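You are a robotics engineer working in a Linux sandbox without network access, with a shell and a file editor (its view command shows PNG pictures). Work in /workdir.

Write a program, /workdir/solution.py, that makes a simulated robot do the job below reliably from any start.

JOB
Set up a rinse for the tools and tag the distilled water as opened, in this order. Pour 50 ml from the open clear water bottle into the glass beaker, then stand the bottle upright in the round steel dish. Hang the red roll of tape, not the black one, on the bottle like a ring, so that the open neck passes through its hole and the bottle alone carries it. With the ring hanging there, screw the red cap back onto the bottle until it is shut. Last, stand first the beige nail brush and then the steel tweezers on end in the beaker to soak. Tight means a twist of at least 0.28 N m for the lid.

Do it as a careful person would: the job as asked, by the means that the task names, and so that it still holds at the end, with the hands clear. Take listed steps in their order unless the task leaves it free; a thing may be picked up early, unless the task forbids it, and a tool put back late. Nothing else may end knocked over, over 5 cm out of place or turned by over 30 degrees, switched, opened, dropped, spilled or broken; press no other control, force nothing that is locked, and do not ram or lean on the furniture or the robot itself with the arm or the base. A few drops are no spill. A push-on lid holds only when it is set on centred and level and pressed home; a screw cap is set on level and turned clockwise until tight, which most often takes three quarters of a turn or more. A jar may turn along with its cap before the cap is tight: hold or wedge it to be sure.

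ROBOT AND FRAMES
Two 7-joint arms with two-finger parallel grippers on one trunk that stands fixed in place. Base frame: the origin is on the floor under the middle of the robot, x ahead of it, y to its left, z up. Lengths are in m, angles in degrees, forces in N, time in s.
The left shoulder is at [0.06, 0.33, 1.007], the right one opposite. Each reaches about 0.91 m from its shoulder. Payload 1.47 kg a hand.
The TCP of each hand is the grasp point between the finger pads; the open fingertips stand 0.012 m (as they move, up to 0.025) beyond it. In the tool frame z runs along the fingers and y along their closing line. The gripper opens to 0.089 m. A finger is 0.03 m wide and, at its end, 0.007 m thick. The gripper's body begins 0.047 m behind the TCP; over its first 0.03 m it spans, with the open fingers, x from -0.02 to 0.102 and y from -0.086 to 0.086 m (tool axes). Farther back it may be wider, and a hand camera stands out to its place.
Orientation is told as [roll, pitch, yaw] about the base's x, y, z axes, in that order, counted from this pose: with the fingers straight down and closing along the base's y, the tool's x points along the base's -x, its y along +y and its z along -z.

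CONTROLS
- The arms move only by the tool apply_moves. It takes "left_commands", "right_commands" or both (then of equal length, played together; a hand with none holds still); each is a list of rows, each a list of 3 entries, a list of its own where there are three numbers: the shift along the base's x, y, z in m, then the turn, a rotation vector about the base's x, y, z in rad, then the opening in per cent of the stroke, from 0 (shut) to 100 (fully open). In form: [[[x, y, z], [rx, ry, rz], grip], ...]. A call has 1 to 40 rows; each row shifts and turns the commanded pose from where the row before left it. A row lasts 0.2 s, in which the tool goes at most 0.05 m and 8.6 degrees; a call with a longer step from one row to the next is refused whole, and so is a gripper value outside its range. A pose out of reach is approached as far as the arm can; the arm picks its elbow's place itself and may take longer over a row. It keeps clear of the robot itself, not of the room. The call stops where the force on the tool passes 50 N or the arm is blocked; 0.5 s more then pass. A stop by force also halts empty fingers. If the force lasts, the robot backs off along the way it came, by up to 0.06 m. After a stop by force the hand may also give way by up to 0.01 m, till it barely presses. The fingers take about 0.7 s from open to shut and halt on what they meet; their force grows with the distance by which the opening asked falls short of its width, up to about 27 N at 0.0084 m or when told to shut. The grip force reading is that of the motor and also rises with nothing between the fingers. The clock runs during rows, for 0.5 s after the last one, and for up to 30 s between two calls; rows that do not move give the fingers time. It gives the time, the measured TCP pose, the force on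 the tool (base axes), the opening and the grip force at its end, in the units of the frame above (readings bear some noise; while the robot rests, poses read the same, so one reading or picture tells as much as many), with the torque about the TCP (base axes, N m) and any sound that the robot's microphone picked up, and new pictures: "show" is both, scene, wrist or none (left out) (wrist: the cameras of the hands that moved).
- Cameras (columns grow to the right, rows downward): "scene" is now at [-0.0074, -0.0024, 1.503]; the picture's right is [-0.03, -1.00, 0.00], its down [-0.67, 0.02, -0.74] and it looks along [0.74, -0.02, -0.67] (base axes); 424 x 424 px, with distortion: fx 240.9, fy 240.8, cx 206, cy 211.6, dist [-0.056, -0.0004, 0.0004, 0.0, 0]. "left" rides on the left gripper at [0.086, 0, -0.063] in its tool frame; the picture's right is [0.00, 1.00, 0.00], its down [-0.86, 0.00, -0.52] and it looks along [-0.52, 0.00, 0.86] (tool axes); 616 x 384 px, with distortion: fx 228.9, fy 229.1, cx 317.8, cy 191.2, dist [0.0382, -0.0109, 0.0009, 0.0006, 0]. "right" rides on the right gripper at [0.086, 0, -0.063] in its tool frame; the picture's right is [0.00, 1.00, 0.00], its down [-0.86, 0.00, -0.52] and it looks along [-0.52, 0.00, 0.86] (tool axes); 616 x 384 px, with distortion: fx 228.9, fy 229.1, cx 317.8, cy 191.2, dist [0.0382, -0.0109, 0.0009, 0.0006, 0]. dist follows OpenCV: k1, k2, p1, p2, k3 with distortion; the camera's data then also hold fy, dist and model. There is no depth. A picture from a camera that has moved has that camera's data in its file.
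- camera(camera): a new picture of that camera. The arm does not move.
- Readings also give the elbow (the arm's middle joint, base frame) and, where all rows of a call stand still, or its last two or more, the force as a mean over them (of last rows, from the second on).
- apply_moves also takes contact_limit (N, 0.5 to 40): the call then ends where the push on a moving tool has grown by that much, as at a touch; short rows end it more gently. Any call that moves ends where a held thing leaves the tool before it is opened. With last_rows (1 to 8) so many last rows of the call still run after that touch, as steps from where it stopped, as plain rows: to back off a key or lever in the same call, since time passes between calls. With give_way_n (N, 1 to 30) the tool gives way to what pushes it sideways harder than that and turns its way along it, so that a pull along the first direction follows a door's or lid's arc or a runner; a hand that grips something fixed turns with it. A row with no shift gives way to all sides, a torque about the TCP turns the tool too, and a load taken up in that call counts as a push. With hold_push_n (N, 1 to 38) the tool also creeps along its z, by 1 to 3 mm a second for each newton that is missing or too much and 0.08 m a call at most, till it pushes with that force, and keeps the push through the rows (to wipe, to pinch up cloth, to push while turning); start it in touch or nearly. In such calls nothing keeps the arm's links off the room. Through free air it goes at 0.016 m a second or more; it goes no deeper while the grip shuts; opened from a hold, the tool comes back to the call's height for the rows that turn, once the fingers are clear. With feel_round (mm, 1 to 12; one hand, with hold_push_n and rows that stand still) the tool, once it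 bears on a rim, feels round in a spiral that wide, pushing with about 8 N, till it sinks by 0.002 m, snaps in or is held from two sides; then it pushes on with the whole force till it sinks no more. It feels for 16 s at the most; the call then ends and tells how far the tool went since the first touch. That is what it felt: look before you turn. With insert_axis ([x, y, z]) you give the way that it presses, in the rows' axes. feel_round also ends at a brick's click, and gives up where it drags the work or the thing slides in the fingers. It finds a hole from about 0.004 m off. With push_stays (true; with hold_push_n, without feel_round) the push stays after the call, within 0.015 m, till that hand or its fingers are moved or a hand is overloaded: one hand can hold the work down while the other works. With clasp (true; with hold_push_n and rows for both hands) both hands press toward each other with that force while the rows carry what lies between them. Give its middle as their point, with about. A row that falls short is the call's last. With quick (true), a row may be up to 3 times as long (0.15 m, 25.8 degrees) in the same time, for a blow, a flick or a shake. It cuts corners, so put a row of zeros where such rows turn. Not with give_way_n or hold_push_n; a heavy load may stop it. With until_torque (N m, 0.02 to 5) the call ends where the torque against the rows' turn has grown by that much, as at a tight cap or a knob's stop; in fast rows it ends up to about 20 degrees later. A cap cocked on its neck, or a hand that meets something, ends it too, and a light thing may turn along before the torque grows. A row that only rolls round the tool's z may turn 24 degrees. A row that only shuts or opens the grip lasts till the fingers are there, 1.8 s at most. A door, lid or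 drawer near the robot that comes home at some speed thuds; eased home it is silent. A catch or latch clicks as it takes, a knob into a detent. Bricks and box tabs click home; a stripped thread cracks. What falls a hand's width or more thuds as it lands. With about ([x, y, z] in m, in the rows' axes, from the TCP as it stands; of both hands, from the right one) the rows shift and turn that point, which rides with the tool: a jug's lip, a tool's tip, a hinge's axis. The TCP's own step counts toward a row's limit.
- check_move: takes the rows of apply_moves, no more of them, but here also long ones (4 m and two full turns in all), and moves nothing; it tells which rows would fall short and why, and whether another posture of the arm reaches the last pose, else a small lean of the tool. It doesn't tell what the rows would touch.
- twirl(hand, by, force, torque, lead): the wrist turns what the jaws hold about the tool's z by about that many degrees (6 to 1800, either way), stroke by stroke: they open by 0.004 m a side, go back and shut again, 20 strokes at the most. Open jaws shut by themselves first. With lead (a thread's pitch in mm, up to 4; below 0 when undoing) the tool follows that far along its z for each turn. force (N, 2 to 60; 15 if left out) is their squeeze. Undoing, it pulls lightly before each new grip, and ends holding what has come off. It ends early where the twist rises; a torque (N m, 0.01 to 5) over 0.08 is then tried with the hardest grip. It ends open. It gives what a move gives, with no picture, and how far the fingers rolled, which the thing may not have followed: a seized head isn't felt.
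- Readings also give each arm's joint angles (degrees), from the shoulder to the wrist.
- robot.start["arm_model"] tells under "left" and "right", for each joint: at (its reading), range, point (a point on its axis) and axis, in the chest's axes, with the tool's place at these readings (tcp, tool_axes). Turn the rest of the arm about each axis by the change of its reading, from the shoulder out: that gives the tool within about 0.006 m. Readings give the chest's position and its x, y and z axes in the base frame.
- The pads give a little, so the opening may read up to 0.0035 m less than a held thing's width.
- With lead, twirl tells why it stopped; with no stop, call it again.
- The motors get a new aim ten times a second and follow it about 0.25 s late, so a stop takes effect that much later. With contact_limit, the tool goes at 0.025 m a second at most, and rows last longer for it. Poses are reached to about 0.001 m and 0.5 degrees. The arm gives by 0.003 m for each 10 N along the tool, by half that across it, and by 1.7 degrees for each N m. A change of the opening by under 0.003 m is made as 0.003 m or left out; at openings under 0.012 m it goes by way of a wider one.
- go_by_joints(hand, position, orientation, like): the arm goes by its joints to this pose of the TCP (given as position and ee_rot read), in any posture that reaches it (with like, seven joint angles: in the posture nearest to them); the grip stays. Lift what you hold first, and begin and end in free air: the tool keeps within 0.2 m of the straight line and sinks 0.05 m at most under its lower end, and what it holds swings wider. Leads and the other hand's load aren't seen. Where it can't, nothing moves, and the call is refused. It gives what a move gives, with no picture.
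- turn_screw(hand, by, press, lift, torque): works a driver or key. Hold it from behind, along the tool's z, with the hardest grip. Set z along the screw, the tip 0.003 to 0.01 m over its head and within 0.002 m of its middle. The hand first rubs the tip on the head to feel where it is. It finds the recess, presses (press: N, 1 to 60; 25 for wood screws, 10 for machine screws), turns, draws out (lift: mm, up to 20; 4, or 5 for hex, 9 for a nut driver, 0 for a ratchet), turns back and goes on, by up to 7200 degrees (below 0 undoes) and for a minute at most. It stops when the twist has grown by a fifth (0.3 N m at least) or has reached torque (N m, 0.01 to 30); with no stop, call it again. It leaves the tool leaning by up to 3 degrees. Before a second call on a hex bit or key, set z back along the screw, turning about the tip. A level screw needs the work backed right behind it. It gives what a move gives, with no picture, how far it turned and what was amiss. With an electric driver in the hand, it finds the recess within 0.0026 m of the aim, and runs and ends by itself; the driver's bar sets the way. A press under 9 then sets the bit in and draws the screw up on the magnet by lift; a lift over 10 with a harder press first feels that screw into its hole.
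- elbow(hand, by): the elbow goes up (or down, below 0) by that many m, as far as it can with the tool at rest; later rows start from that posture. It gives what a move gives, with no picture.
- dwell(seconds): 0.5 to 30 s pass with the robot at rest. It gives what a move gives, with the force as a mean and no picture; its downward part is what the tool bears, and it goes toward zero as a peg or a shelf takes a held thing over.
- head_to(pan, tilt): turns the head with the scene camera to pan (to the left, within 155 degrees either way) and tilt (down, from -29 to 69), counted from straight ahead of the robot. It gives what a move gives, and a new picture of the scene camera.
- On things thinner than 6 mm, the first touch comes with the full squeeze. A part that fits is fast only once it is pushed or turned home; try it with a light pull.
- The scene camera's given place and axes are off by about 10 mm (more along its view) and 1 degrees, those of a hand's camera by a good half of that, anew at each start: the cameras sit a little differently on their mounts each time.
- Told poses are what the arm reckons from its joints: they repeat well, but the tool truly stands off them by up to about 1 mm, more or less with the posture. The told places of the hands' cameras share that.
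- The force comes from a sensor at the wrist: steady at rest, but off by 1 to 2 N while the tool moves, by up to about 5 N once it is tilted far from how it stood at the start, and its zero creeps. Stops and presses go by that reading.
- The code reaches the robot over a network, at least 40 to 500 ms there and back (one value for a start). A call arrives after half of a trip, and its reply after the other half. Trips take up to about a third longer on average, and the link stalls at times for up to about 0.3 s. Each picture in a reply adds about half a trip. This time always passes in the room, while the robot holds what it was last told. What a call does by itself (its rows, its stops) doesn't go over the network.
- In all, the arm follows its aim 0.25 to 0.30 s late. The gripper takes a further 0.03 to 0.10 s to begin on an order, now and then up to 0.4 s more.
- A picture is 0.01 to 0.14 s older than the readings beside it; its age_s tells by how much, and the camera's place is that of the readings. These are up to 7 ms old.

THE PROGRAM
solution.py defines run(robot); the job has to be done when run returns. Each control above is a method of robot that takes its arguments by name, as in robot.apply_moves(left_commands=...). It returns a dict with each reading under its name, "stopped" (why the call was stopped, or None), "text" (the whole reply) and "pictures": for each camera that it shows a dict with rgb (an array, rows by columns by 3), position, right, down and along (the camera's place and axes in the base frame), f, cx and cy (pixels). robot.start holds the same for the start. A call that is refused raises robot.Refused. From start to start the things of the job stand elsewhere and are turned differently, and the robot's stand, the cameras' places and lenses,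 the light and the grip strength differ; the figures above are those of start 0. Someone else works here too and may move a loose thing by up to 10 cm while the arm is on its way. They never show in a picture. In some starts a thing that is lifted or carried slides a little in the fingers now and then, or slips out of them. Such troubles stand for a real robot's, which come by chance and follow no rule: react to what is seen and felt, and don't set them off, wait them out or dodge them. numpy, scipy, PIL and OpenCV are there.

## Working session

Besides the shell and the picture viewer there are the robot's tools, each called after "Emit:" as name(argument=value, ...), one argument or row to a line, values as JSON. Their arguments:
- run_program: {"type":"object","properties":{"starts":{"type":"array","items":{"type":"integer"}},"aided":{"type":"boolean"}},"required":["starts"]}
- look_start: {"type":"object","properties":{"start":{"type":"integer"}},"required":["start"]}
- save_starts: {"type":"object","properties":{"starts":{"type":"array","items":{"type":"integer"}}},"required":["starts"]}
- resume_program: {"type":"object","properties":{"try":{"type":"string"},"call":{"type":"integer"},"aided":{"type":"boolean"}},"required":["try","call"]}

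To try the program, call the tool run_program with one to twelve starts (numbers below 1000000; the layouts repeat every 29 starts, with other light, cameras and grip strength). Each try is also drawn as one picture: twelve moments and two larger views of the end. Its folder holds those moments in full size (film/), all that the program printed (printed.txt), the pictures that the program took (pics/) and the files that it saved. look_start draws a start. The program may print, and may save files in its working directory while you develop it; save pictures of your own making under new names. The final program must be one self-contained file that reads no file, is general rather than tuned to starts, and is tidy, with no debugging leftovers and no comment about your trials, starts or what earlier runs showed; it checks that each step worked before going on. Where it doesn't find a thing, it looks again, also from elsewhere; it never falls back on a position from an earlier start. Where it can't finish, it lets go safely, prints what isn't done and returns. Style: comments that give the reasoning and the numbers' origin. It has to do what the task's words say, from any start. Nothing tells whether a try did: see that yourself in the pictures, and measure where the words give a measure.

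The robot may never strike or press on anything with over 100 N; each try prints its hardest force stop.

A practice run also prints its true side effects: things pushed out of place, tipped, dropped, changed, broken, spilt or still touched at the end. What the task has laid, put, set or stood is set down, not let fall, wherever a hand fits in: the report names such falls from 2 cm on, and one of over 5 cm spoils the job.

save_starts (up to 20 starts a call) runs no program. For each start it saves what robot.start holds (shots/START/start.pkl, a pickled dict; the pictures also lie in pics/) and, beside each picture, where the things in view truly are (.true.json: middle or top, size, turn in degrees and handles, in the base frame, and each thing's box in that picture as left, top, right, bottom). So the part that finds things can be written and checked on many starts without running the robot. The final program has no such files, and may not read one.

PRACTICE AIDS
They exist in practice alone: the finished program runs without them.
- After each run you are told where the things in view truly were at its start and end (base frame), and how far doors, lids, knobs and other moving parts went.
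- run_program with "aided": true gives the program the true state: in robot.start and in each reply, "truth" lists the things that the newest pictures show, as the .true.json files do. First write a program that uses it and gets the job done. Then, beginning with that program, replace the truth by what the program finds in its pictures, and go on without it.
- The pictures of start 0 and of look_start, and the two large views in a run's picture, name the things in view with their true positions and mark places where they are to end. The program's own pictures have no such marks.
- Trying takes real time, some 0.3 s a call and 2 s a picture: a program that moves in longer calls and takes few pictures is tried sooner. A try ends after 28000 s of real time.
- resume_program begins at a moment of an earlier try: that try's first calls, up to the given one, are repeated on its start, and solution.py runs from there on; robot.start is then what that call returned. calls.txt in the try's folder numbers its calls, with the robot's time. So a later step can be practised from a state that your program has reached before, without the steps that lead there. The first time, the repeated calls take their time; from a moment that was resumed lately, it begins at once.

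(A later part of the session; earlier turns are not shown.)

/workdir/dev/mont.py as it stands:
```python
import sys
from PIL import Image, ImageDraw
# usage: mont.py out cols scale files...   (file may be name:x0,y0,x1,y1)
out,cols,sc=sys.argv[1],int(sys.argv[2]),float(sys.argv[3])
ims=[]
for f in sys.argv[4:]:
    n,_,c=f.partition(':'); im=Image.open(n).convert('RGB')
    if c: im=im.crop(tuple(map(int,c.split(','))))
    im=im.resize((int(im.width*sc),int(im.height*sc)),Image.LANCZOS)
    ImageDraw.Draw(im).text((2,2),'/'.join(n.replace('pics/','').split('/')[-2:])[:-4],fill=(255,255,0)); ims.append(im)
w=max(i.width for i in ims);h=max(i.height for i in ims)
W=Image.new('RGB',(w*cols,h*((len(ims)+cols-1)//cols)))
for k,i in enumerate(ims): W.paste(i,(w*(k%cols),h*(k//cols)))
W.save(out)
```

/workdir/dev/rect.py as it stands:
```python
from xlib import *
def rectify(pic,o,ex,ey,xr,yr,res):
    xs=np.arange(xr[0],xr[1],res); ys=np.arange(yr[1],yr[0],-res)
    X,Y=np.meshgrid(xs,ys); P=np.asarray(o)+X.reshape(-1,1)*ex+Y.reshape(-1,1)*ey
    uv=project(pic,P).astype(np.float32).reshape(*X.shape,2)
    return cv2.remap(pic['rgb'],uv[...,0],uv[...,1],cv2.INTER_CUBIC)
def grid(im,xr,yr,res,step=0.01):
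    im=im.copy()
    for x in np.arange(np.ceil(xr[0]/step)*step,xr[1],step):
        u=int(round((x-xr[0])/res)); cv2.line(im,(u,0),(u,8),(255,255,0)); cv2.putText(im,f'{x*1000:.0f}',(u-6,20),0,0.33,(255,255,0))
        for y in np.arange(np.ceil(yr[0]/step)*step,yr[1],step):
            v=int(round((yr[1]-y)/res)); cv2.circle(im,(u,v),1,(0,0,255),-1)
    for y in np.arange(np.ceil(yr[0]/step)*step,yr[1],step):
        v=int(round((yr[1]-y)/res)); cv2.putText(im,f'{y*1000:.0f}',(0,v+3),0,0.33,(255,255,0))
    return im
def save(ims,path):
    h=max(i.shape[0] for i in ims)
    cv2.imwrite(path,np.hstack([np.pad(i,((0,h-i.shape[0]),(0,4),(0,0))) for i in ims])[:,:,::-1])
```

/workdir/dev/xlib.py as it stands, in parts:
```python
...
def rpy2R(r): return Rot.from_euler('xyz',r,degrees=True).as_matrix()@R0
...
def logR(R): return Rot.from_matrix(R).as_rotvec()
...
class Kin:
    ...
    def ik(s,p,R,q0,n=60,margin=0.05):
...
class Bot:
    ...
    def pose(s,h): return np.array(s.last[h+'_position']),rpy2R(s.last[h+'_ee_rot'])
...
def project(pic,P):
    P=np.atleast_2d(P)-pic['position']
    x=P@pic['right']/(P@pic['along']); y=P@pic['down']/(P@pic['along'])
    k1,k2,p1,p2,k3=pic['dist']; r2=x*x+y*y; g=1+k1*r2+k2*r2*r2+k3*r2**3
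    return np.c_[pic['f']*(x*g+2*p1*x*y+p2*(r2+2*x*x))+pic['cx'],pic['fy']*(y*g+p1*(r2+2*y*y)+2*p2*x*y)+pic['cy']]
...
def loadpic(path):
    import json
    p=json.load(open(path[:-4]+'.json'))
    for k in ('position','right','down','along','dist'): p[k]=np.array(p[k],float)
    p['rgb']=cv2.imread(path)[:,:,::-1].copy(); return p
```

Emit:
run_program(
  starts=[0,16,27],
  aided=true,
)

```text
start 0: the program ran to its end; ended at 197 s after 166 calls; force stops 0; side effects: none; picture: runs/005_start0/film.png
truly, at the start (base frame, m): distilled water bottle middle [0.656, 0.072, 0.871], turned 106.0 degrees; lab beaker middle [0.59, -0.234, 0.797], turned 161.0 degrees; parts dish top [0.665, 0.22, 0.764], turned -90.0 degrees; insulating tape middle [0.529, 0.31, 0.759], turned -80.0 degrees; nail brush middle [0.573, -0.352, 0.767], turned -148.0 degrees; beaker top [0.588, -0.233, 0.754], turned 161.0 degrees; tweezers middle [0.646, -0.481, 0.754], turned 177.0 degrees
truly, at the end (base frame, m): distilled water bottle middle [0.667, 0.22, 0.885], turned 123.0 degrees; lab beaker middle [0.59, -0.234, 0.797], turned 161.0 degrees; parts dish top [0.665, 0.22, 0.764], turned -90.0 degrees; insulating tape middle [0.529, 0.31, 0.759], turned -80.0 degrees; nail brush middle [0.573, -0.352, 0.767], turned -148.0 degrees; tweezers middle [0.646, -0.481, 0.754], turned 177.0 degrees; tester bay spring middle [0.816, -0.19, 0.784], slid to -0.0 (shut 0.0, open 0.004); rechargeable battery middle [0.798, -0.406, 0.757], turned -81.0 degrees; first charger bay spring middle [0.846, -0.314, 0.784], slid to -0.0 (shut 0.0, open 0.004); second charger bay spring middle [0.846, -0.356, 0.784], slid to -0.0 (shut 0.0, open 0.004); lid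 middle [0.57, 0.12, 0.761], turned -90.0 degrees; memory chip middle [0.779, 0.011, 0.753], turned -102.0 degrees; battery tester middle [0.875, -0.212, 0.769], turned -90.0 degrees; tester dial middle [0.878, -0.226, 0.788], turned to 0.0 degrees (shut 0.0, open 180.0); rechargeable battery middle [0.812, -0.445, 0.757], turned -98.0 degrees; rechargeable battery middle [0.791, -0.484, 0.757], turned -76.0 degrees
truly, parts that move: copy socket jaw slides from 0 (shut) to 5 (open) mm: 0 at the start, 0 to 0 on the way, 0 at the end; eraser timer dial turns from 0 (shut) to 270 (open) degrees: 0 at the start, 0 to 0 on the way, 0 at the end; tester dial turns from 0 (shut) to 180 (open) degrees: 0 at the start, 0 to 0 on the way, 0 at the end; write button slides from 0 (shut) to 3 (open) mm: -0 at the start, -0 to -0 on the way, -0 at the end; check button slides from 0 (shut) to 3 (open) mm: -0 at the start, -0 to -0 on the way, -0 at the end; copy socket lever turns from 0 (shut) to 80 (open) degrees: 0 at the start, 0 to 0 on the way, 0 at the end; top desk pedestal drawer slides from 0 (shut) to 455 (open) mm: 0 at the start, 0 to 0 on the way, 0 at the end; tester bay spring slides from 0 (shut) to 4 (open) mm: -0 at the start, -0 to -0 on the way, -0 at the end
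/2.15 -1.81/2.05 -1.82/2.15 [-0.13, 0.03, 0.1]
60 55.0 -1.56/2.14 -1.56/2.11 -1.55/2.11 -1.54/2.08 [-0.13, 0.05, 0.06]
62.0 60.9 -1.40/2.07 [-0.13, 0.08, 0.08]
62.0 62.1 -1.41/2.08 [-0.13, 0.08, 0.07]
65.0 64.2 -1.75/2.04 [-0.13, 0.03, 0.08]
65.0 65.3 -1.77/2.07 [-0.12, 0.02, 0.1]
68.0 67.6 -1.50/1.99 [-0.14, 0.05, 0.09]
68.0 68.7 -1.52/2.06 [-0.14, 0.06, 0.08]
71.0 70.7 -1.57/2.01 [-0.13, 0.04, 0.08]
71.0 71.8 -1.55/2.08 [-0.13, 0.05, 0.08]
74.0 74.0 -1.89/2.03 [-0.11, 0.0, 0.1]
74.0 75.1 -1.89/2.03 [-0.11, 0.0, 0.09]
77.0 77.3 -1.60/2.07 [-0.12, 0.05, 0.06]
77.0 78.4 -1.61/2.06 [-0.11, 0.05, 0.05]
80.0 80.6 -1.81/2.05 [-0.1, 0.02, 0.05]
80.0 81.7 -1.82/2.05 [-0.1, 0.02, 0.03]
81.0 83.7 -1.91/2.13 [-0.09, 0.02, 0.04]
81.0 84.8 -1.92/2.07 [-0.1, 0.01, 0.07]
82.0 86.8 -1.56/2.04 [-0.09, 0.05, 0.06]
82.0 88.0 -1.56/2.10 [-0.09, 0.06, 0.05]
83.0 90.0 -1.50/2.08 [-0.1, 0.07, 0.12]
83.0 91.1 -1.50/2.01 [-0.1, 0.06, 0.11]
84.0 93.1 -1.85/2.08 [-0.08, 0.03, 0.04]
84.0 94.2 -1.86/2.12 [-0.08, 0.02, 0.06]
85.0 96.4 -1.75/2.09 [-0.08, 0.03, 0.05]
85.0 97.5 -1.73/2.07 [-0.09, 0.04, 0.03]
86.0 99.5 -1.46/2.10 [-0.09, 0.09, 0.14]
86.0 100.6 -1.46/2.15 [-0.08, 0.1, 0.13]
87.0 102.6 -1.53/2.15 [-0.08, 0.07, 0.08]
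87.0 103.7 -1.56/2.05 [-0.08, 0.07, 0.07]
88.0 105.7 -1.16/2.06 [-0.09, 0.13, 0.02]
88.0 106.8 -1.17/2.03 [-0.09, 0.11, 0.03]
89.0 108.8 -1.50/2.04 [-0.07, 0.07, 0.08]
89.0 109.9 -1.49/2.04 [-0.07, 0.07, 0.09]
90.0 112.0 -1.64/2.07 [-0.07, 0.06, 0.05]
90.0 113.1 -1.63/2.13 [-0.06, 0.07, 0.04]
91.0 115.1 -1.59/2.05 [-0.05, 0.06, 0.01]
91.0 116.2 -1.59/2.10 [-0.06, 0.08, 0.03]
92.0 118.2 -1.86/2.14 [-0.04, 0.03, 0.03]
92.0 119.3 -1.83/2.04 [-0.04, 0.03, 0.04]
92.0 128.6 -1.80/2.00 -1.77/1.95 -1.77/2.03 -1.76/1.94 -1.76/1.94 -1.75/1.98 -1.75/1.93 -1.75/1.96 [-0.03, 0.02, 0.03]
93.0 130.6 -1.43/1.91 [-0.04, 0.07, 0.09]
93.0 131.7 -1.36/1.74 [-0.04, 0.06, 0.1]
93.0 141.0 -1.30/1.74 -1.26/1.64 -1.22/1.63 -1.18/1.63 -1.18/1.71 -1.17/1.64 -1.16/1.61 -1.14/1.71 [-0.04, 0.07, 0.1]
60 148.6 -1.28/1.63 -1.28/1.59 -1.26/1.69 -1.27/1.66 [-0.11, 0.05, 0.04]
60 155.3 -1.57/1.58 -1.58/1.65 -1.58/1.65 -1.58/1.58 [-0.1, -0.02, 0.11]
60 162.1 -1.33/1.63 -1.31/1.55 -1.32/1.65 -1.31/1.68 [-0.1, 0.04, 0.09]
60 169.1 -1.41/1.68 -1.42/1.61 -1.42/1.65 -1.40/1.62 [-0.11, 0.03, 0.05]
STOP stopped in row 8 (right hand): the force on the tool changed by as much as was asked; the commanded pose now lies on the row's line, as far along as the tool got
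down 187.0 0.83/-0.94 [0.02, -0.03, 0.08]

start 16: the program ran to its end; ended at 225 s after 178 calls; force stops 0; side effects: none; picture: runs/005_start16/film.png
truly, at the start (base frame, m): distilled water bottle middle [0.629, -0.031, 0.871], turned 123.0 degrees; lab beaker middle [0.693, -0.254, 0.797], turned -67.0 degrees; parts dish top [0.665, 0.22, 0.764], turned -90.0 degrees; insulating tape middle [0.61, 0.558, 0.759], turned 15.0 degrees; nail brush middle [0.62, -0.457, 0.767], turned 40.0 degrees; beaker top [0.694, -0.255, 0.754], turned -67.0 degrees; tweezers middle [0.529, -0.26, 0.754], turned 88.0 degrees
truly, at the end (base frame, m): distilled water bottle middle [0.664, 0.22, 0.885], turned 147.0 degrees; lab beaker middle [0.689, -0.267, 0.797], turned -52.0 degrees; parts dish top [0.665, 0.22, 0.764], turned -90.0 degrees; insulating tape middle [0.61, 0.558, 0.759], turned 15.0 degrees; nail brush middle [0.62, -0.457, 0.767], turned 40.0 degrees; beaker top [0.69, -0.268, 0.754], turned -52.0 degrees; tester bay spring middle [0.816, -0.19, 0.784], slid to -0.0 (shut 0.0, open 0.004); rechargeable battery middle [0.798, -0.406, 0.757], turned -81.0 degrees; second charger bay spring middle [0.846, -0.356, 0.784], slid to -0.0 (shut 0.0, open 0.004); tester dial middle [0.878, -0.226, 0.788], turned to 0.0 degrees (shut 0.0, open 180.0); battery tester middle [0.875, -0.212, 0.769], turned -90.0 degrees; rechargeable battery middle [0.812, -0.445, 0.757], turned -98.0 degrees; battery charger middle [0.89, -0.335, 0.769], turned -90.0 degrees; copy socket lever middle [0.867, -0.104, 0.804], turned to 0.0 degrees (shut 0.0, open 80.0); rechargeable battery middle [0.791, -0.484, 0.757], turned -76.0 degrees; copy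 socket jaw middle [0.869, -0.073, 0.79], slid to 0.0 (shut 0.0, open 0.005)
truly, parts that move: copy socket jaw slides from 0 (shut) to 5 (open) mm: 0 at the start, 0 to 0 on the way, 0 at the end; write button slides from 0 (shut) to 3 (open) mm: -0 at the start, -0 to -0 on the way, -0 at the end; check button slides from 0 (shut) to 3 (open) mm: -0 at the start, -0 to -0 on the way, -0 at the end; tester dial turns from 0 (shut) to 180 (open) degrees: 0 at the start, 0 to 0 on the way, 0 at the end; eraser timer dial turns from 0 (shut) to 270 (open) degrees: 0 at the start, 0 to 0 on the way, 0 at the end; tester bay spring slides from 0 (shut) to 4 (open) mm: -0 at the start, -0 to -0 on the way, -0 at the end; first charger bay spring slides from 0 (shut) to 4 (open) mm: -0 at the start, -0 to -0 on the way, -0 at the end; second charger bay spring slides from 0 (shut) to 4 (open) mm: -0 at the start, -0 to -0 on the way, -0 at the end
 -2.01/2.22 [-0.14, 0.04, 0.02]
65.0 68.7 -2.01/2.22 [-0.13, 0.01, 0.01]
68.0 71.2 -1.96/2.19 [-0.14, 0.02, 0.02]
68.0 72.4 -1.94/2.23 [-0.14, 0.01, 0.04]
71.0 74.7 -1.93/2.19 [-0.14, 0.02, 0.02]
71.0 75.9 -1.91/2.26 [-0.14, 0.03, -0.01]
74.0 78.0 -2.04/2.20 [-0.12, 0.01, 0.0]
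74.0 79.2 -2.07/2.20 [-0.12, 0.01, 0.0]
77.0 81.6 -1.97/2.27 [-0.12, 0.02, 0.03]
77.0 82.8 -1.98/2.20 [-0.12, 0.01, 0.02]
80.0 85.0 -2.18/2.19 [-0.11, -0.02, 0.04]
80.0 86.2 -2.18/2.26 [-0.11, -0.01, 0.03]
81.0 88.3 -2.17/2.25 [-0.1, -0.01, 0.03]
81.0 89.5 -2.15/2.18 [-0.1, 0.01, 0.01]
82.0 91.7 -2.08/2.22 [-0.1, 0.0, 0.0]
82.0 92.9 -2.08/2.22 [-0.1, 0.0, 0.01]
83.0 95.1 -1.66/2.28 [-0.1, 0.07, 0.04]
83.0 96.2 -1.66/2.28 [-0.1, 0.07, 0.02]
84.0 98.4 -1.97/2.17 [-0.09, 0.01, 0.02]
84.0 99.6 -1.97/2.24 [-0.09, 0.02, 0.01]
85.0 101.8 -1.93/2.20 [-0.09, 0.03, 0.03]
85.0 103.0 -1.93/2.20 [-0.09, 0.03, 0.03]
86.0 105.1 -1.97/2.20 [-0.09, 0.03, 0.02]
86.0 106.4 -1.96/2.22 [-0.08, 0.02, 0.02]
87.0 108.5 -2.07/2.13 [-0.08, -0.01, 0.02]
87.0 109.7 -2.08/2.16 [-0.08, 0.01, 0.03]
88.0 111.9 -1.98/2.21 [-0.07, 0.02, 0.01]
88.0 113.1 -1.98/2.22 [-0.08, 0.02, 0.02]
89.0 115.3 -1.91/2.24 [-0.07, 0.04, 0.02]
89.0 116.5 -1.93/2.21 [-0.07, 0.02, 0.02]
90.0 118.6 -2.07/2.14 [-0.06, 0.01, 0.01]
90.0 119.8 -2.09/2.24 [-0.06, 0.01, 0.0]
91.0 122.0 -2.09/2.23 [-0.06, 0.01, -0.01]
91.0 123.2 -2.09/2.30 [-0.06, 0.02, -0.02]
92.0 125.3 -2.06/2.16 [-0.05, 0.0, 0.01]
92.0 126.5 -2.03/2.15 [-0.05, 0.03, 0.0]
92.0 136.5 -2.03/2.22 -2.04/2.12 -2.05/2.22 -2.08/2.22 -2.07/2.15 -2.06/2.12 -2.05/2.12 -2.03/2.21 [-0.04, 0.01, 0.0]
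93.0 138.7 -1.86/2.08 [-0.04, 0.02, 0.05]
93.0 139.9 -1.82/2.05 [-0.05, 0.03, 0.02]
93.0 149.8 -1.78/1.98 -1.76/2.02 -1.74/1.95 -1.73/2.02 -1.72/1.99 -1.72/1.91 -1.72/1.92 -1.72/2.01 [-0.04, 0.04, 0.05]
94.0 151.9 -1.96/1.87 [-0.03, -0.01, 0.05]
94.0 153.2 -1.91/1.82 [-0.02, 0.0, 0.03]
94.0 163.1 -1.84/1.80 -1.83/1.79 -1.81/1.70 -1.80/1.69 -1.80/1.79 -1.78/1.76 -1.77/1.76 -1.77/1.76 [-0.02, -0.01, 0.03]
60 171.2 -1.45/1.70 -1.47/1.76 -1.47/1.66 -1.46/1.66 [-0.11, 0.02, 0.03]
60 178.9 -1.64/1.71 -1.63/1.71 -1.60/1.71 -1.57/1.69 [-0.11, 0.01, 0.03]
60 186.1 -1.53/1.79 -1.52/1.69 -1.52/1.79 -1.51/1.76 [-0.11, 0.02, 0.02]
60 193.4 -1.65/1.71 -1.63/1.69 -1.63/1.75 -1.62/1.71 [-0.1, 0.0, 0.02]
STOP stopped in row 8 (right hand): the force on the tool changed by as much as was asked; the commanded pose now lies on the row's line, as far along as the tool got
down 212.5 0.76/-0.08 [-0.05, 0.08, 0.02]

start 27: the program ran to its end; ended at 231 s after 187 calls; force stops 0; side effects: none; picture: runs/005_start27/film.png
truly, at the start (base frame, m): distilled water bottle middle [0.669, 0.019, 0.871], turned 92.0 degrees; lab beaker middle [0.72, -0.225, 0.797], turned 153.0 degrees; parts dish top [0.598, 0.319, 0.764], turned -83.0 degrees; insulating tape middle [0.729, 0.458, 0.759], turned 32.0 degrees; nail brush middle [0.586, -0.366, 0.767], turned 97.0 degrees; beaker top [0.718, -0.224, 0.754], turned 153.0 degrees; tweezers middle [0.699, -0.325, 0.754], turned 160.0 degrees
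truly, at the end (base frame, m): distilled water bottle middle [0.599, 0.323, 0.885], turned 117.0 degrees; lab beaker middle [0.72, -0.225, 0.797], turned 153.0 degrees; parts dish top [0.598, 0.319, 0.764], turned -83.0 degrees; insulating tape middle [0.729, 0.458, 0.759], turned 32.0 degrees; nail brush middle [0.586, -0.366, 0.767], turned 97.0 degrees; beaker top [0.718, -0.224, 0.754], turned 153.0 degrees; tweezers middle [0.699, -0.325, 0.754], turned 160.0 degrees; tester bay spring middle [0.816, -0.14, 0.784], slid to -0.0 (shut 0.0, open 0.004); rechargeable battery middle [0.798, -0.356, 0.757], turned -81.0 degrees; second charger bay spring middle [0.846, -0.306, 0.784], slid to -0.0 (shut 0.0, open 0.004); tester dial middle [0.878, -0.176, 0.788], turned to 0.0 degrees (shut 0.0, open 180.0); battery tester middle [0.875, -0.162, 0.769], turned -90.0 degrees; rechargeable battery middle [0.812, -0.395, 0.757], turned -98.0 degrees; battery charger middle [0.89, -0.285, 0.769], turned -90.0 degrees; rechargeable battery middle [0.791, -0.434, 0.757], turned -76.0 degrees; copy socket lever middle [0.867, -0.054, 0.804], turned to 0.0 degrees (shut 0.0, open 80.0)
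truly, parts that move: copy socket jaw slides from 0 (shut) to 5 (open) mm: 0 at the start, 0 to 0 on the way, 0 at the end; write button slides from 0 (shut) to 3 (open) mm: -0 at the start, -0 to -0 on the way, -0 at the end; check button slides from 0 (shut) to 3 (open) mm: -0 at the start, -0 to -0 on the way, -0 at the end; tester dial turns from 0 (shut) to 180 (open) degrees: 0 at the start, 0 to 0 on the way, 0 at the end; tester bay spring slides from 0 (shut) to 4 (open) mm: -0 at the start, -0 to -0 on the way, -0 at the end; second charger bay spring slides from 0 (shut) to 4 (open) mm: -0 at the start, -0 to -0 on the way, -0 at the end; copy socket lever turns from 0 (shut) to 80 (open) degrees: 0 at the start, 0 to 0 on the way, 0 at the end
-0.15, -0.04, 0.08]
68.0 83.0 -2.25/2.34 [-0.15, -0.02, 0.1]
68.0 84.2 -2.23/2.31 [-0.15, -0.01, 0.09]
71.0 86.5 -2.33/2.31 [-0.15, -0.04, 0.07]
71.0 87.7 -2.32/2.29 [-0.16, -0.03, 0.08]
74.0 89.8 -2.41/2.24 [-0.14, -0.05, 0.07]
74.0 91.0 -2.43/2.30 [-0.14, -0.04, 0.08]
77.0 93.3 -2.47/2.23 [-0.14, -0.05, 0.07]
77.0 94.5 -2.44/2.23 [-0.14, -0.05, 0.05]
77.0 104.3 -2.45/2.29 -2.45/2.22 -2.44/2.23 -2.44/2.22 -2.44/2.22 -2.45/2.22 -2.45/2.22 -2.44/2.29 [-0.13, -0.04, 0.05]
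80.0 106.6 -2.37/2.29 [-0.13, -0.04, 0.09]
80.0 107.8 -2.37/2.22 [-0.13, -0.05, 0.08]
81.0 109.9 -2.40/2.28 [-0.12, -0.04, 0.09]
81.0 111.1 -2.40/2.25 [-0.12, -0.06, 0.09]
82.0 113.3 -2.47/2.30 [-0.11, -0.05, 0.08]
82.0 114.5 -2.50/2.23 [-0.11, -0.06, 0.09]
83.0 116.6 -2.49/2.25 [-0.12, -0.06, 0.07]
83.0 117.8 -2.49/2.24 [-0.12, -0.06, 0.09]
84.0 119.9 -2.47/2.20 [-0.11, -0.05, 0.11]
84.0 121.1 -2.46/2.30 [-0.11, -0.05, 0.08]
85.0 123.2 -2.68/2.28 [-0.09, -0.08, 0.1]
85.0 124.4 -2.70/2.21 [-0.09, -0.09, 0.09]
86.0 126.5 -2.34/2.26 [-0.11, -0.04, 0.09]
86.0 127.6 -2.35/2.26 [-0.11, -0.04, 0.08]
87.0 129.8 -2.53/2.21 [-0.09, -0.06, 0.08]
87.0 130.9 -2.53/2.21 [-0.09, -0.06, 0.08]
88.0 133.0 -2.48/2.34 [-0.09, -0.04, 0.08]
88.0 134.3 -2.47/2.30 [-0.08, -0.03, 0.08]
89.0 136.5 -2.58/2.14 [-0.09, -0.07, 0.08]
89.0 137.6 -2.59/2.24 [-0.09, -0.07, 0.09]
90.0 139.7 -2.53/2.20 [-0.08, -0.06, 0.1]
90.0 140.9 -2.54/2.20 [-0.08, -0.06, 0.11]
91.0 143.0 -2.58/2.23 [-0.08, -0.07, 0.1]
91.0 144.2 -2.60/2.23 [-0.08, -0.07, 0.1]
92.0 146.3 -2.56/2.24 [-0.06, -0.05, 0.12]
92.0 147.5 -2.50/2.29 [-0.05, -0.04, 0.11]
92.0 157.3 -2.45/2.14 -2.42/2.16 -2.41/2.14 -2.40/2.06 -2.38/2.13 -2.38/2.06 -2.37/2.14 -2.38/2.00 [-0.05, -0.07, 0.12]
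93.0 159.5 -2.21/2.08 [-0.04, -0.04, 0.12]
93.0 160.7 -2.20/1.93 [-0.05, -0.05, 0.11]
94.0 162.7 -2.44/1.84 [-0.03, -0.09, 0.09]
94.0 163.9 -2.37/1.74 [-0.03, -0.09, 0.09]
94.0 173.7 -2.30/1.81 -2.27/1.74 -2.23/1.68 -2.25/1.63 -2.25/1.64 -2.24/1.61 -2.26/1.64 -2.25/1.68 [-0.03, -0.1, 0.09]
60 181.7 -2.01/1.68 -2.00/1.67 -1.97/1.70 -1.98/1.72 [-0.1, -0.06, 0.08]
60 188.9 -2.04/1.67 -2.06/1.69 -2.08/1.56 -2.09/1.63 [-0.1, -0.09, 0.06]
60 196.0 -2.13/1.63 -2.14/1.58 -2.16/1.63 -2.15/1.66 [-0.1, -0.1, 0.07]
60 203.3 -2.22/1.58 -2.19/1.62 -2.20/1.53 -2.19/1.58 [-0.09, -0.11, 0.12]
STOP stopped in row 6 (right hand): the force on the tool changed by as much as was asked; the commanded pose now lies on the row's line, as far along as the tool got
down 220.0 -0.07/0.37 [-0.06, 0.0, 0.09]
```

```bash
cd /workdir; ls -ld --full-time runs/*; R=$(ls -d runs/* | tail -3|head -1); echo $R; cut -c1-170 $R/printed.txt | head -120; ls $R/pics | grep png | tr '\n' ' '
```

```text
drwxr-xr-x 4 agent agent 4096 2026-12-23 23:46:38.139928054 +0000 runs/003_start0
drwxr-xr-x 4 agent agent 4096 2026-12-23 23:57:22.071899135 +0000 runs/004_start0
drwxr-xr-x 4 agent agent 4096 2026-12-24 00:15:42.959849696 +0000 runs/005_start0
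drwxr-xr-x 4 agent agent 4096 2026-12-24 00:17:34.219844699 +0000 runs/005_start16
drwxr-xr-x 4 agent agent 4096 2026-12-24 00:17:01.155846184 +0000 runs/005_start27
runs/005_start0
empty 13.6 0.68/-0.34 0.69/-0.34 0.70/-0.34 0.70/-0.40 [0.0, 0.05, 0.09]
lift 20.9 -1.57/1.81 -1.58/1.87 -1.60/1.78 -1.58/1.90 [0.0, 0.05, 0.07]
60 34.8 -1.45/2.06 -1.51/2.09 -1.52/2.05 -1.53/2.06 [-0.14, 0.06, 0.06]
60 41.5 -1.62/2.02 -1.65/2.00 -1.65/2.07 -1.66/2.10 [-0.12, 0.04, 0.03]
60 48.4 -1.83/2.11 -1.82/2.15 -1.81/2.05 -1.82/2.15 [-0.13, 0.03, 0.1]
60 55.0 -1.56/2.14 -1.56/2.11 -1.55/2.11 -1.54/2.08 [-0.13, 0.05, 0.06]
62.0 60.9 -1.40/2.07 [-0.13, 0.08, 0.08]
62.0 62.1 -1.41/2.08 [-0.13, 0.08, 0.07]
65.0 64.2 -1.75/2.04 [-0.13, 0.03, 0.08]
65.0 65.3 -1.77/2.07 [-0.12, 0.02, 0.1]
68.0 67.6 -1.50/1.99 [-0.14, 0.05, 0.09]
68.0 68.7 -1.52/2.06 [-0.14, 0.06, 0.08]
71.0 70.7 -1.57/2.01 [-0.13, 0.04, 0.08]
71.0 71.8 -1.55/2.08 [-0.13, 0.05, 0.08]
74.0 74.0 -1.89/2.03 [-0.11, 0.0, 0.1]
74.0 75.1 -1.89/2.03 [-0.11, 0.0, 0.09]
77.0 77.3 -1.60/2.07 [-0.12, 0.05, 0.06]
77.0 78.4 -1.61/2.06 [-0.11, 0.05, 0.05]
80.0 80.6 -1.81/2.05 [-0.1, 0.02, 0.05]
80.0 81.7 -1.82/2.05 [-0.1, 0.02, 0.03]
81.0 83.7 -1.91/2.13 [-0.09, 0.02, 0.04]
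81.0 84.8 -1.92/2.07 [-0.1, 0.01, 0.07]
82.0 86.8 -1.56/2.04 [-0.09, 0.05, 0.06]
82.0 88.0 -1.56/2.10 [-0.09, 0.06, 0.05]
83.0 90.0 -1.50/2.08 [-0.1, 0.07, 0.12]
83.0 91.1 -1.50/2.01 [-0.1, 0.06, 0.11]
84.0 93.1 -1.85/2.08 [-0.08, 0.03, 0.04]
84.0 94.2 -1.86/2.12 [-0.08, 0.02, 0.06]
85.0 96.4 -1.75/2.09 [-0.08, 0.03, 0.05]
85.0 97.5 -1.73/2.07 [-0.09, 0.04, 0.03]
86.0 99.5 -1.46/2.10 [-0.09, 0.09, 0.14]
86.0 100.6 -1.46/2.15 [-0.08, 0.1, 0.13]
87.0 102.6 -1.53/2.15 [-0.08, 0.07, 0.08]
87.0 103.7 -1.56/2.05 [-0.08, 0.07, 0.07]
88.0 105.7 -1.16/2.06 [-0.09, 0.13, 0.02]
88.0 106.8 -1.17/2.03 [-0.09, 0.11, 0.03]
89.0 108.8 -1.50/2.04 [-0.07, 0.07, 0.08]
89.0 109.9 -1.49/2.04 [-0.07, 0.07, 0.09]
90.0 112.0 -1.64/2.07 [-0.07, 0.06, 0.05]
90.0 113.1 -1.63/2.13 [-0.06, 0.07, 0.04]
91.0 115.1 -1.59/2.05 [-0.05, 0.06, 0.01]
91.0 116.2 -1.59/2.10 [-0.06, 0.08, 0.03]
92.0 118.2 -1.86/2.14 [-0.04, 0.03, 0.03]
92.0 119.3 -1.83/2.04 [-0.04, 0.03, 0.04]
92.0 128.6 -1.80/2.00 -1.77/1.95 -1.77/2.03 -1.76/1.94 -1.76/1.94 -1.75/1.98 -1.75/1.93 -1.75/1.96 [-0.03, 0.02, 0.03]
93.0 130.6 -1.43/1.91 [-0.04, 0.07, 0.09]
93.0 131.7 -1.36/1.74 [-0.04, 0.06, 0.1]
93.0 141.0 -1.30/1.74 -1.26/1.64 -1.22/1.63 -1.18/1.63 -1.18/1.71 -1.17/1.64 -1.16/1.61 -1.14/1.71 [-0.04, 0.07, 0.1]
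60 148.6 -1.28/1.63 -1.28/1.59 -1.26/1.69 -1.27/1.66 [-0.11, 0.05, 0.04]
60 155.3 -1.57/1.58 -1.58/1.65 -1.58/1.65 -1.58/1.58 [-0.1, -0.02, 0.11]
60 162.1 -1.33/1.63 -1.31/1.55 -1.32/1.65 -1.31/1.68 [-0.1, 0.04, 0.09]
60 169.1 -1.41/1.68 -1.42/1.61 -1.42/1.65 -1.40/1.62 [-0.11, 0.03, 0.05]
STOP stopped in row 8 (right hand): the force on the tool changed by as much as was asked; the commanded pose now lies on the row's line, as far along as the tool got
down 187.0 0.83/-0.94 [0.02, -0.03, 0.08]
000_left.png 000_right.png 000_scene.png 055_left.png 124_left.png 137_left.png 175_left.png 190_right.png 194_right.png 196_right.png 
```

```bash
cd /workdir; for s in 16 27; do ls runs/005_start$s/pics | grep png | tr '\n' ' '; echo; done; P=runs/005_start0/pics; python3 dev/mont.py v/a.png 3 1 $P/{124_left,137_left,190_right,196_right}.png $(ls runs/005_start16/pics/*right.png | tail -1) $(ls runs/005_start27/pics/*right.png | tail -1)
```

```text
000_left.png 000_right.png 000_scene.png 055_left.png 124_left.png 138_left.png 152_left.png 189_left.png 204_right.png 207_right.png 210_right.png 
000_left.png 000_right.png 000_scene.png 056_left.png 064_left.png 089_left.png 145_left.png 162_left.png 199_left.png 214_right.png 217_right.png 219_right.png 
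```

View /workdir/v/a.png

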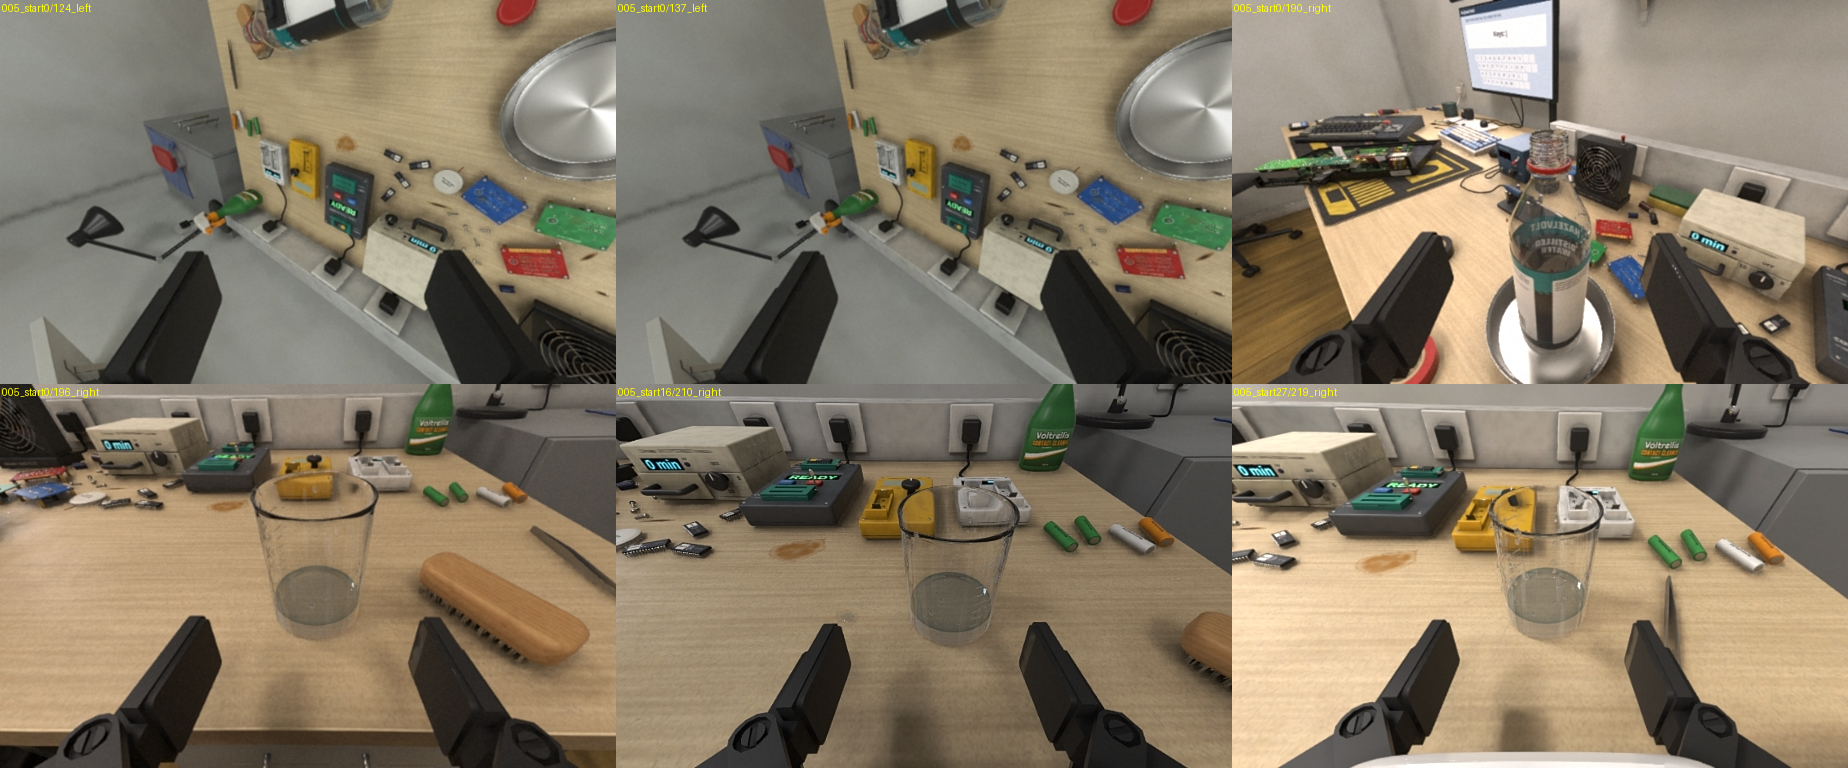

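```bash
cd /workdir/dev; cat > t3.py <<'E'
from rect import *
ims=[]
for n,K in [('005_start0/pics/196_right',[0.588,-0.233]),('005_start16/pics/210_right',[0.69,-0.268]),('005_start27/pics/219_right',[0.718,-0.224])]:
    pic=loadpic('../runs/'+n+'.png')
    uv=project(pic,[K+[0.79]])[0].astype(int)
    im=pic['rgb'][uv[1]-90:uv[1]+70,uv[0]-125:uv[0]+70]; ims.append(cv2.resize(im,None,fx=3,fy=3,interpolation=cv2.INTER_CUBIC))
save(ims,'../v/a.png')
import pickle
H=[]
for s in (0,16,27):
    L=pickle.load(open(f'../runs/005_start{s}/log.pkl','rb'))
    im=np.full((330,1760,3),255,np.uint8)
    rows=[]
    for tag,r in L:
        R=rpy2R(r['right_ee_rot']); F=np.array(r['right_ft_force']); T=np.array(r['right_torque']); h=np.cross([0,0,1],R[:,2])
        rows.append([r['t'],tag if not isinstance(tag,str) else -1,T@h,F[2],r['right_mean force'][2],T@[0,0,1],F@h,np.array(r['right_mean force'])@h])
    A=np.array(rows); pre=A[(A[:,1]>=60)&(A[:,1]<=91)&(A[:,0]<A[A[:,1]==92][0,0])]
    for nm,X in [('inst',np.c_[pre[:,3]]),('mean',np.c_[pre[:,4]]),('both',np.c_[pre[:,4],pre[:,3]-pre[:,4]])]:
        X=np.c_[X,pre[:,0]/100,np.ones(len(pre))]; c,*_=np.linalg.lstsq(X,pre[:,2],rcond=None); print(s,nm,c.round(3),(X@c-pre[:,2]).std().round(4))
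    for a in A:
        w=(a[2]-0.15*a[3])/0.15
        cv2.circle(im,(int(a[0]*8),int(330-(w-1.4)*300)),2,(255,0,0),-1)
        cv2.circle(im,(int(a[0]*8),int(330-(-a[4]-1.4-(0.3 if s==27 else -0.2))*300)),2,(0,0,255),-1)
    for w in np.arange(1.5,2.5,0.1): cv2.line(im,(0,int(330-(w-1.4)*300)),(1760,int(330-(w-1.4)*300)),(220,220,220))
    H.append(im)
cv2.imwrite('../v/b.png',np.vstack(H)[:,:,::-1])
E
python3 t3.py
```

```text
0 inst [0.144 0.001 0.299] 0.0059
0 mean [0.142 0.005 0.295] 0.0083
0 both [0.144 0.138 0.002 0.3  ] 0.0059
16 inst [ 0.158 -0.003  0.351] 0.0051
16 mean [ 0.142 -0.002  0.319] 0.0081
16 both [ 0.162  0.125 -0.002  0.359] 0.0047
27 inst [ 0.166 -0.001  0.377] 0.0065
27 mean [0.168 0.001 0.383] 0.0069
27 both [0.174 0.093 0.001 0.395] 0.0055
```

View /workdir/v/a.png

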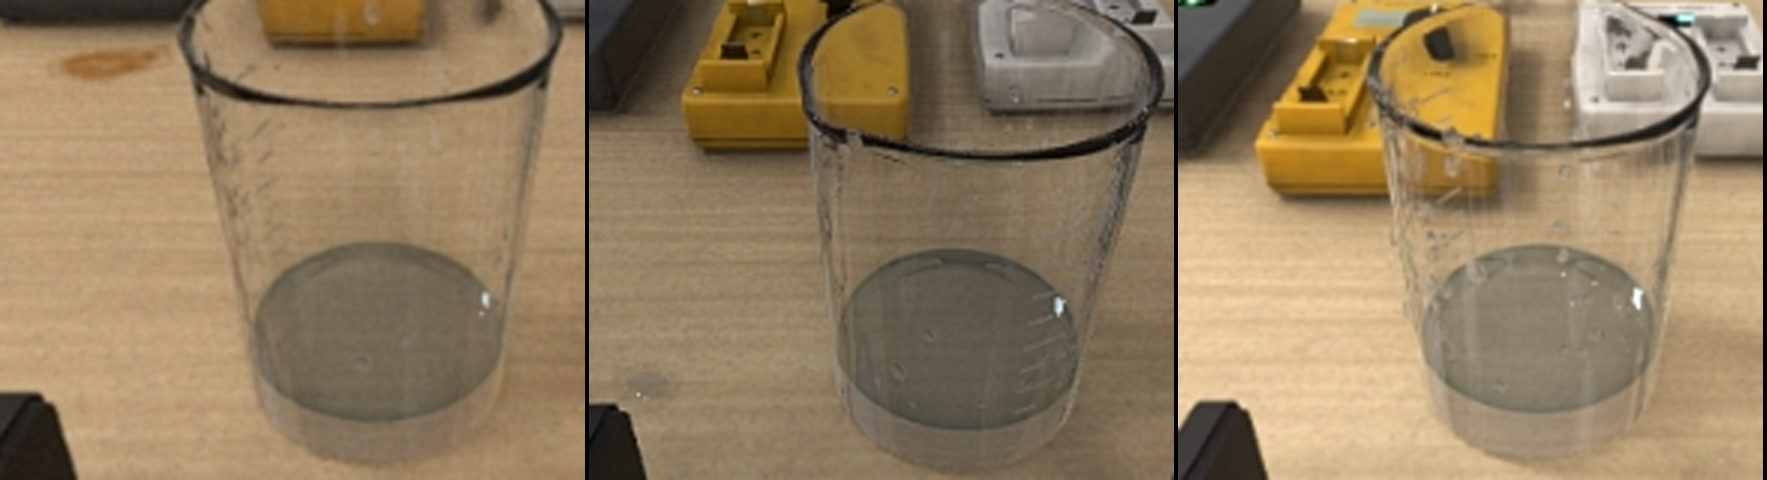

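View /workdir/v/b.png

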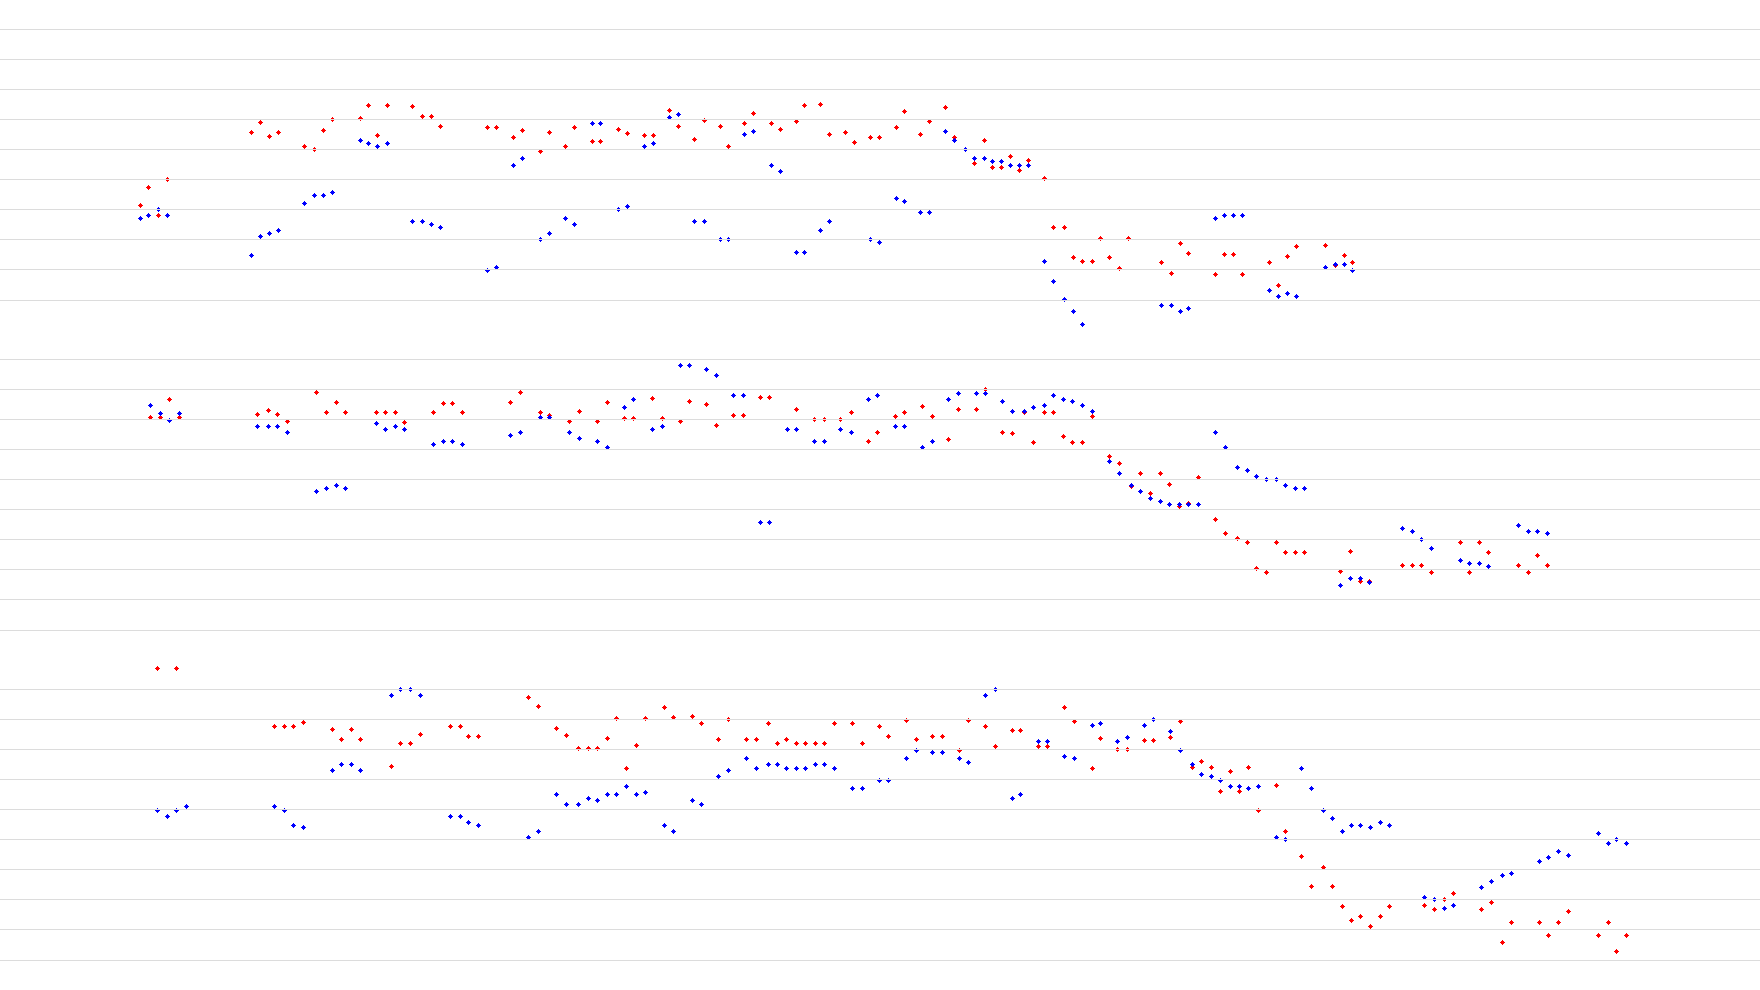

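```bash
cd /workdir
cd dev; cat > t4.py <<'E'
from xlib import *
np.set_printoptions(precision=3,suppress=True,linewidth=150)
s=pickle.load(open('../shots/0/start.pkl','rb'))
V={'right':[([0.52,-0.04,1.10],[0,0,25]),([0.58,-0.16,1.08],[-22,0,-10]),([0.55,-0.34,1.07],[0,0,-40]),([0.56,-0.30,1.10],[18,25,-20])],
   'left':[([0.54,0.42,1.07],[0,0,45]),([0.56,0.34,1.10],[-18,25,25]),([0.58,0.20,1.08],[22,0,15]),([0.52,0.16,1.10],[0,0,-5])]}
for h in V:
    k=Kin(s,h); q=k.at
    for p,r in V[h]:
        q2=k.ik(np.array(p),rpy2R(r),q); print(h,p,None if q2 is None else np.degrees(q2).round(), rpy2R(r)[:,2]); q=q if q2 is None else q2
E
python3 t4.py; grep "right_joint" ../runs/003_start0/printed.txt | head -3
```

```text
right [0.52, -0.04, 1.1] None [ 0.  0. -1.]
right [0.58, -0.16, 1.08] [  54.   33.  -45.   63.    2.  101. -158.] [-0.065 -0.369 -0.927]
right [0.55, -0.34, 1.07] [  55.    4.  -59.   97.    3.   80. -144.] [ 0.  0. -1.]
right [0.56, -0.3, 1.1] [  25.   30.  -53.   66.   43.  118. -172.] [-0.272  0.428 -0.862]
left [0.54, 0.42, 1.07] [  37.    3.  -49.   98.    2.   80. -147.] [ 0.  0. -1.]
left [0.56, 0.34, 1.1] [  18.   28.  -48.   67.   41.  117. -171.] [-0.234 -0.45  -0.862]
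left [0.58, 0.2, 1.08] [  55.   32.  -51.   67.    4.  100. -158.] [-0.097  0.362 -0.927]
left [0.52, 0.16, 1.1] [  68.    4.  -50.   92.    3.   85. -167.] [ 0.  0. -1.]
right_joint angles: [119.3, 19.7, -80.6, 133.0, -160.4, 43.2, -174.6]
right_joint angles: [104.6, 53.1, -59.6, 131.3, -150.2, 54.4, -149.3]
right_joint angles: [104.7, 53.0, -59.7, 131.4, -150.4, 54.3, -149.4]
```

```bash
cd /workdir && cat > dev/e4.py <<'E'
def both(b,tg,**kw):
    D={}
    for h,(p,R) in tg.items():
        p0,Rc=b.pose(h); D[h]=(np.asarray(p)-p0,logR(R@Rc.T))
    n=int(max(np.ceil(max(np.linalg.norm(d)/0.04,np.degrees(np.linalg.norm(r))/7)) for d,r in D.values()))
    b.last=b.r.apply_moves(**{h+'_commands':[[(d/n).tolist(),(r/n).tolist(),b.grip[h]]]*n+[[[0,0,0],[0,0,0],b.grip[h]]]*2 for h,(d,r) in D.items()},**kw)
    return b.last
def survey(b,LOG):
    V={'right':[([0.52,-0.08,1.10],[0,0,5]),([0.58,-0.16,1.08],[-22,0,-10]),([0.55,-0.34,1.07],[0,0,-45]),([0.56,-0.30,1.10],[18,25,-25])],
       'left':[([0.54,0.42,1.07],[0,0,50]),([0.56,0.34,1.10],[-18,25,30]),([0.58,0.20,1.08],[22,0,15]),([0.52,0.14,1.10],[0,0,0])]}
    LOG.append(b.last)
    for i in range(4):
        LOG.append(both(b,{h:(V[h][i][0],rpy2R(V[h][i][1])) for h in V},show='wrist'))
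def run(robot):
    b=Bot(robot); LOG=[]
    survey(b,LOG)
    pickle.dump(LOG,open('log.pkl','wb'))
E
cat dev/xlib.py dev/e4.py > solution.py
```

```text
(no output)
```

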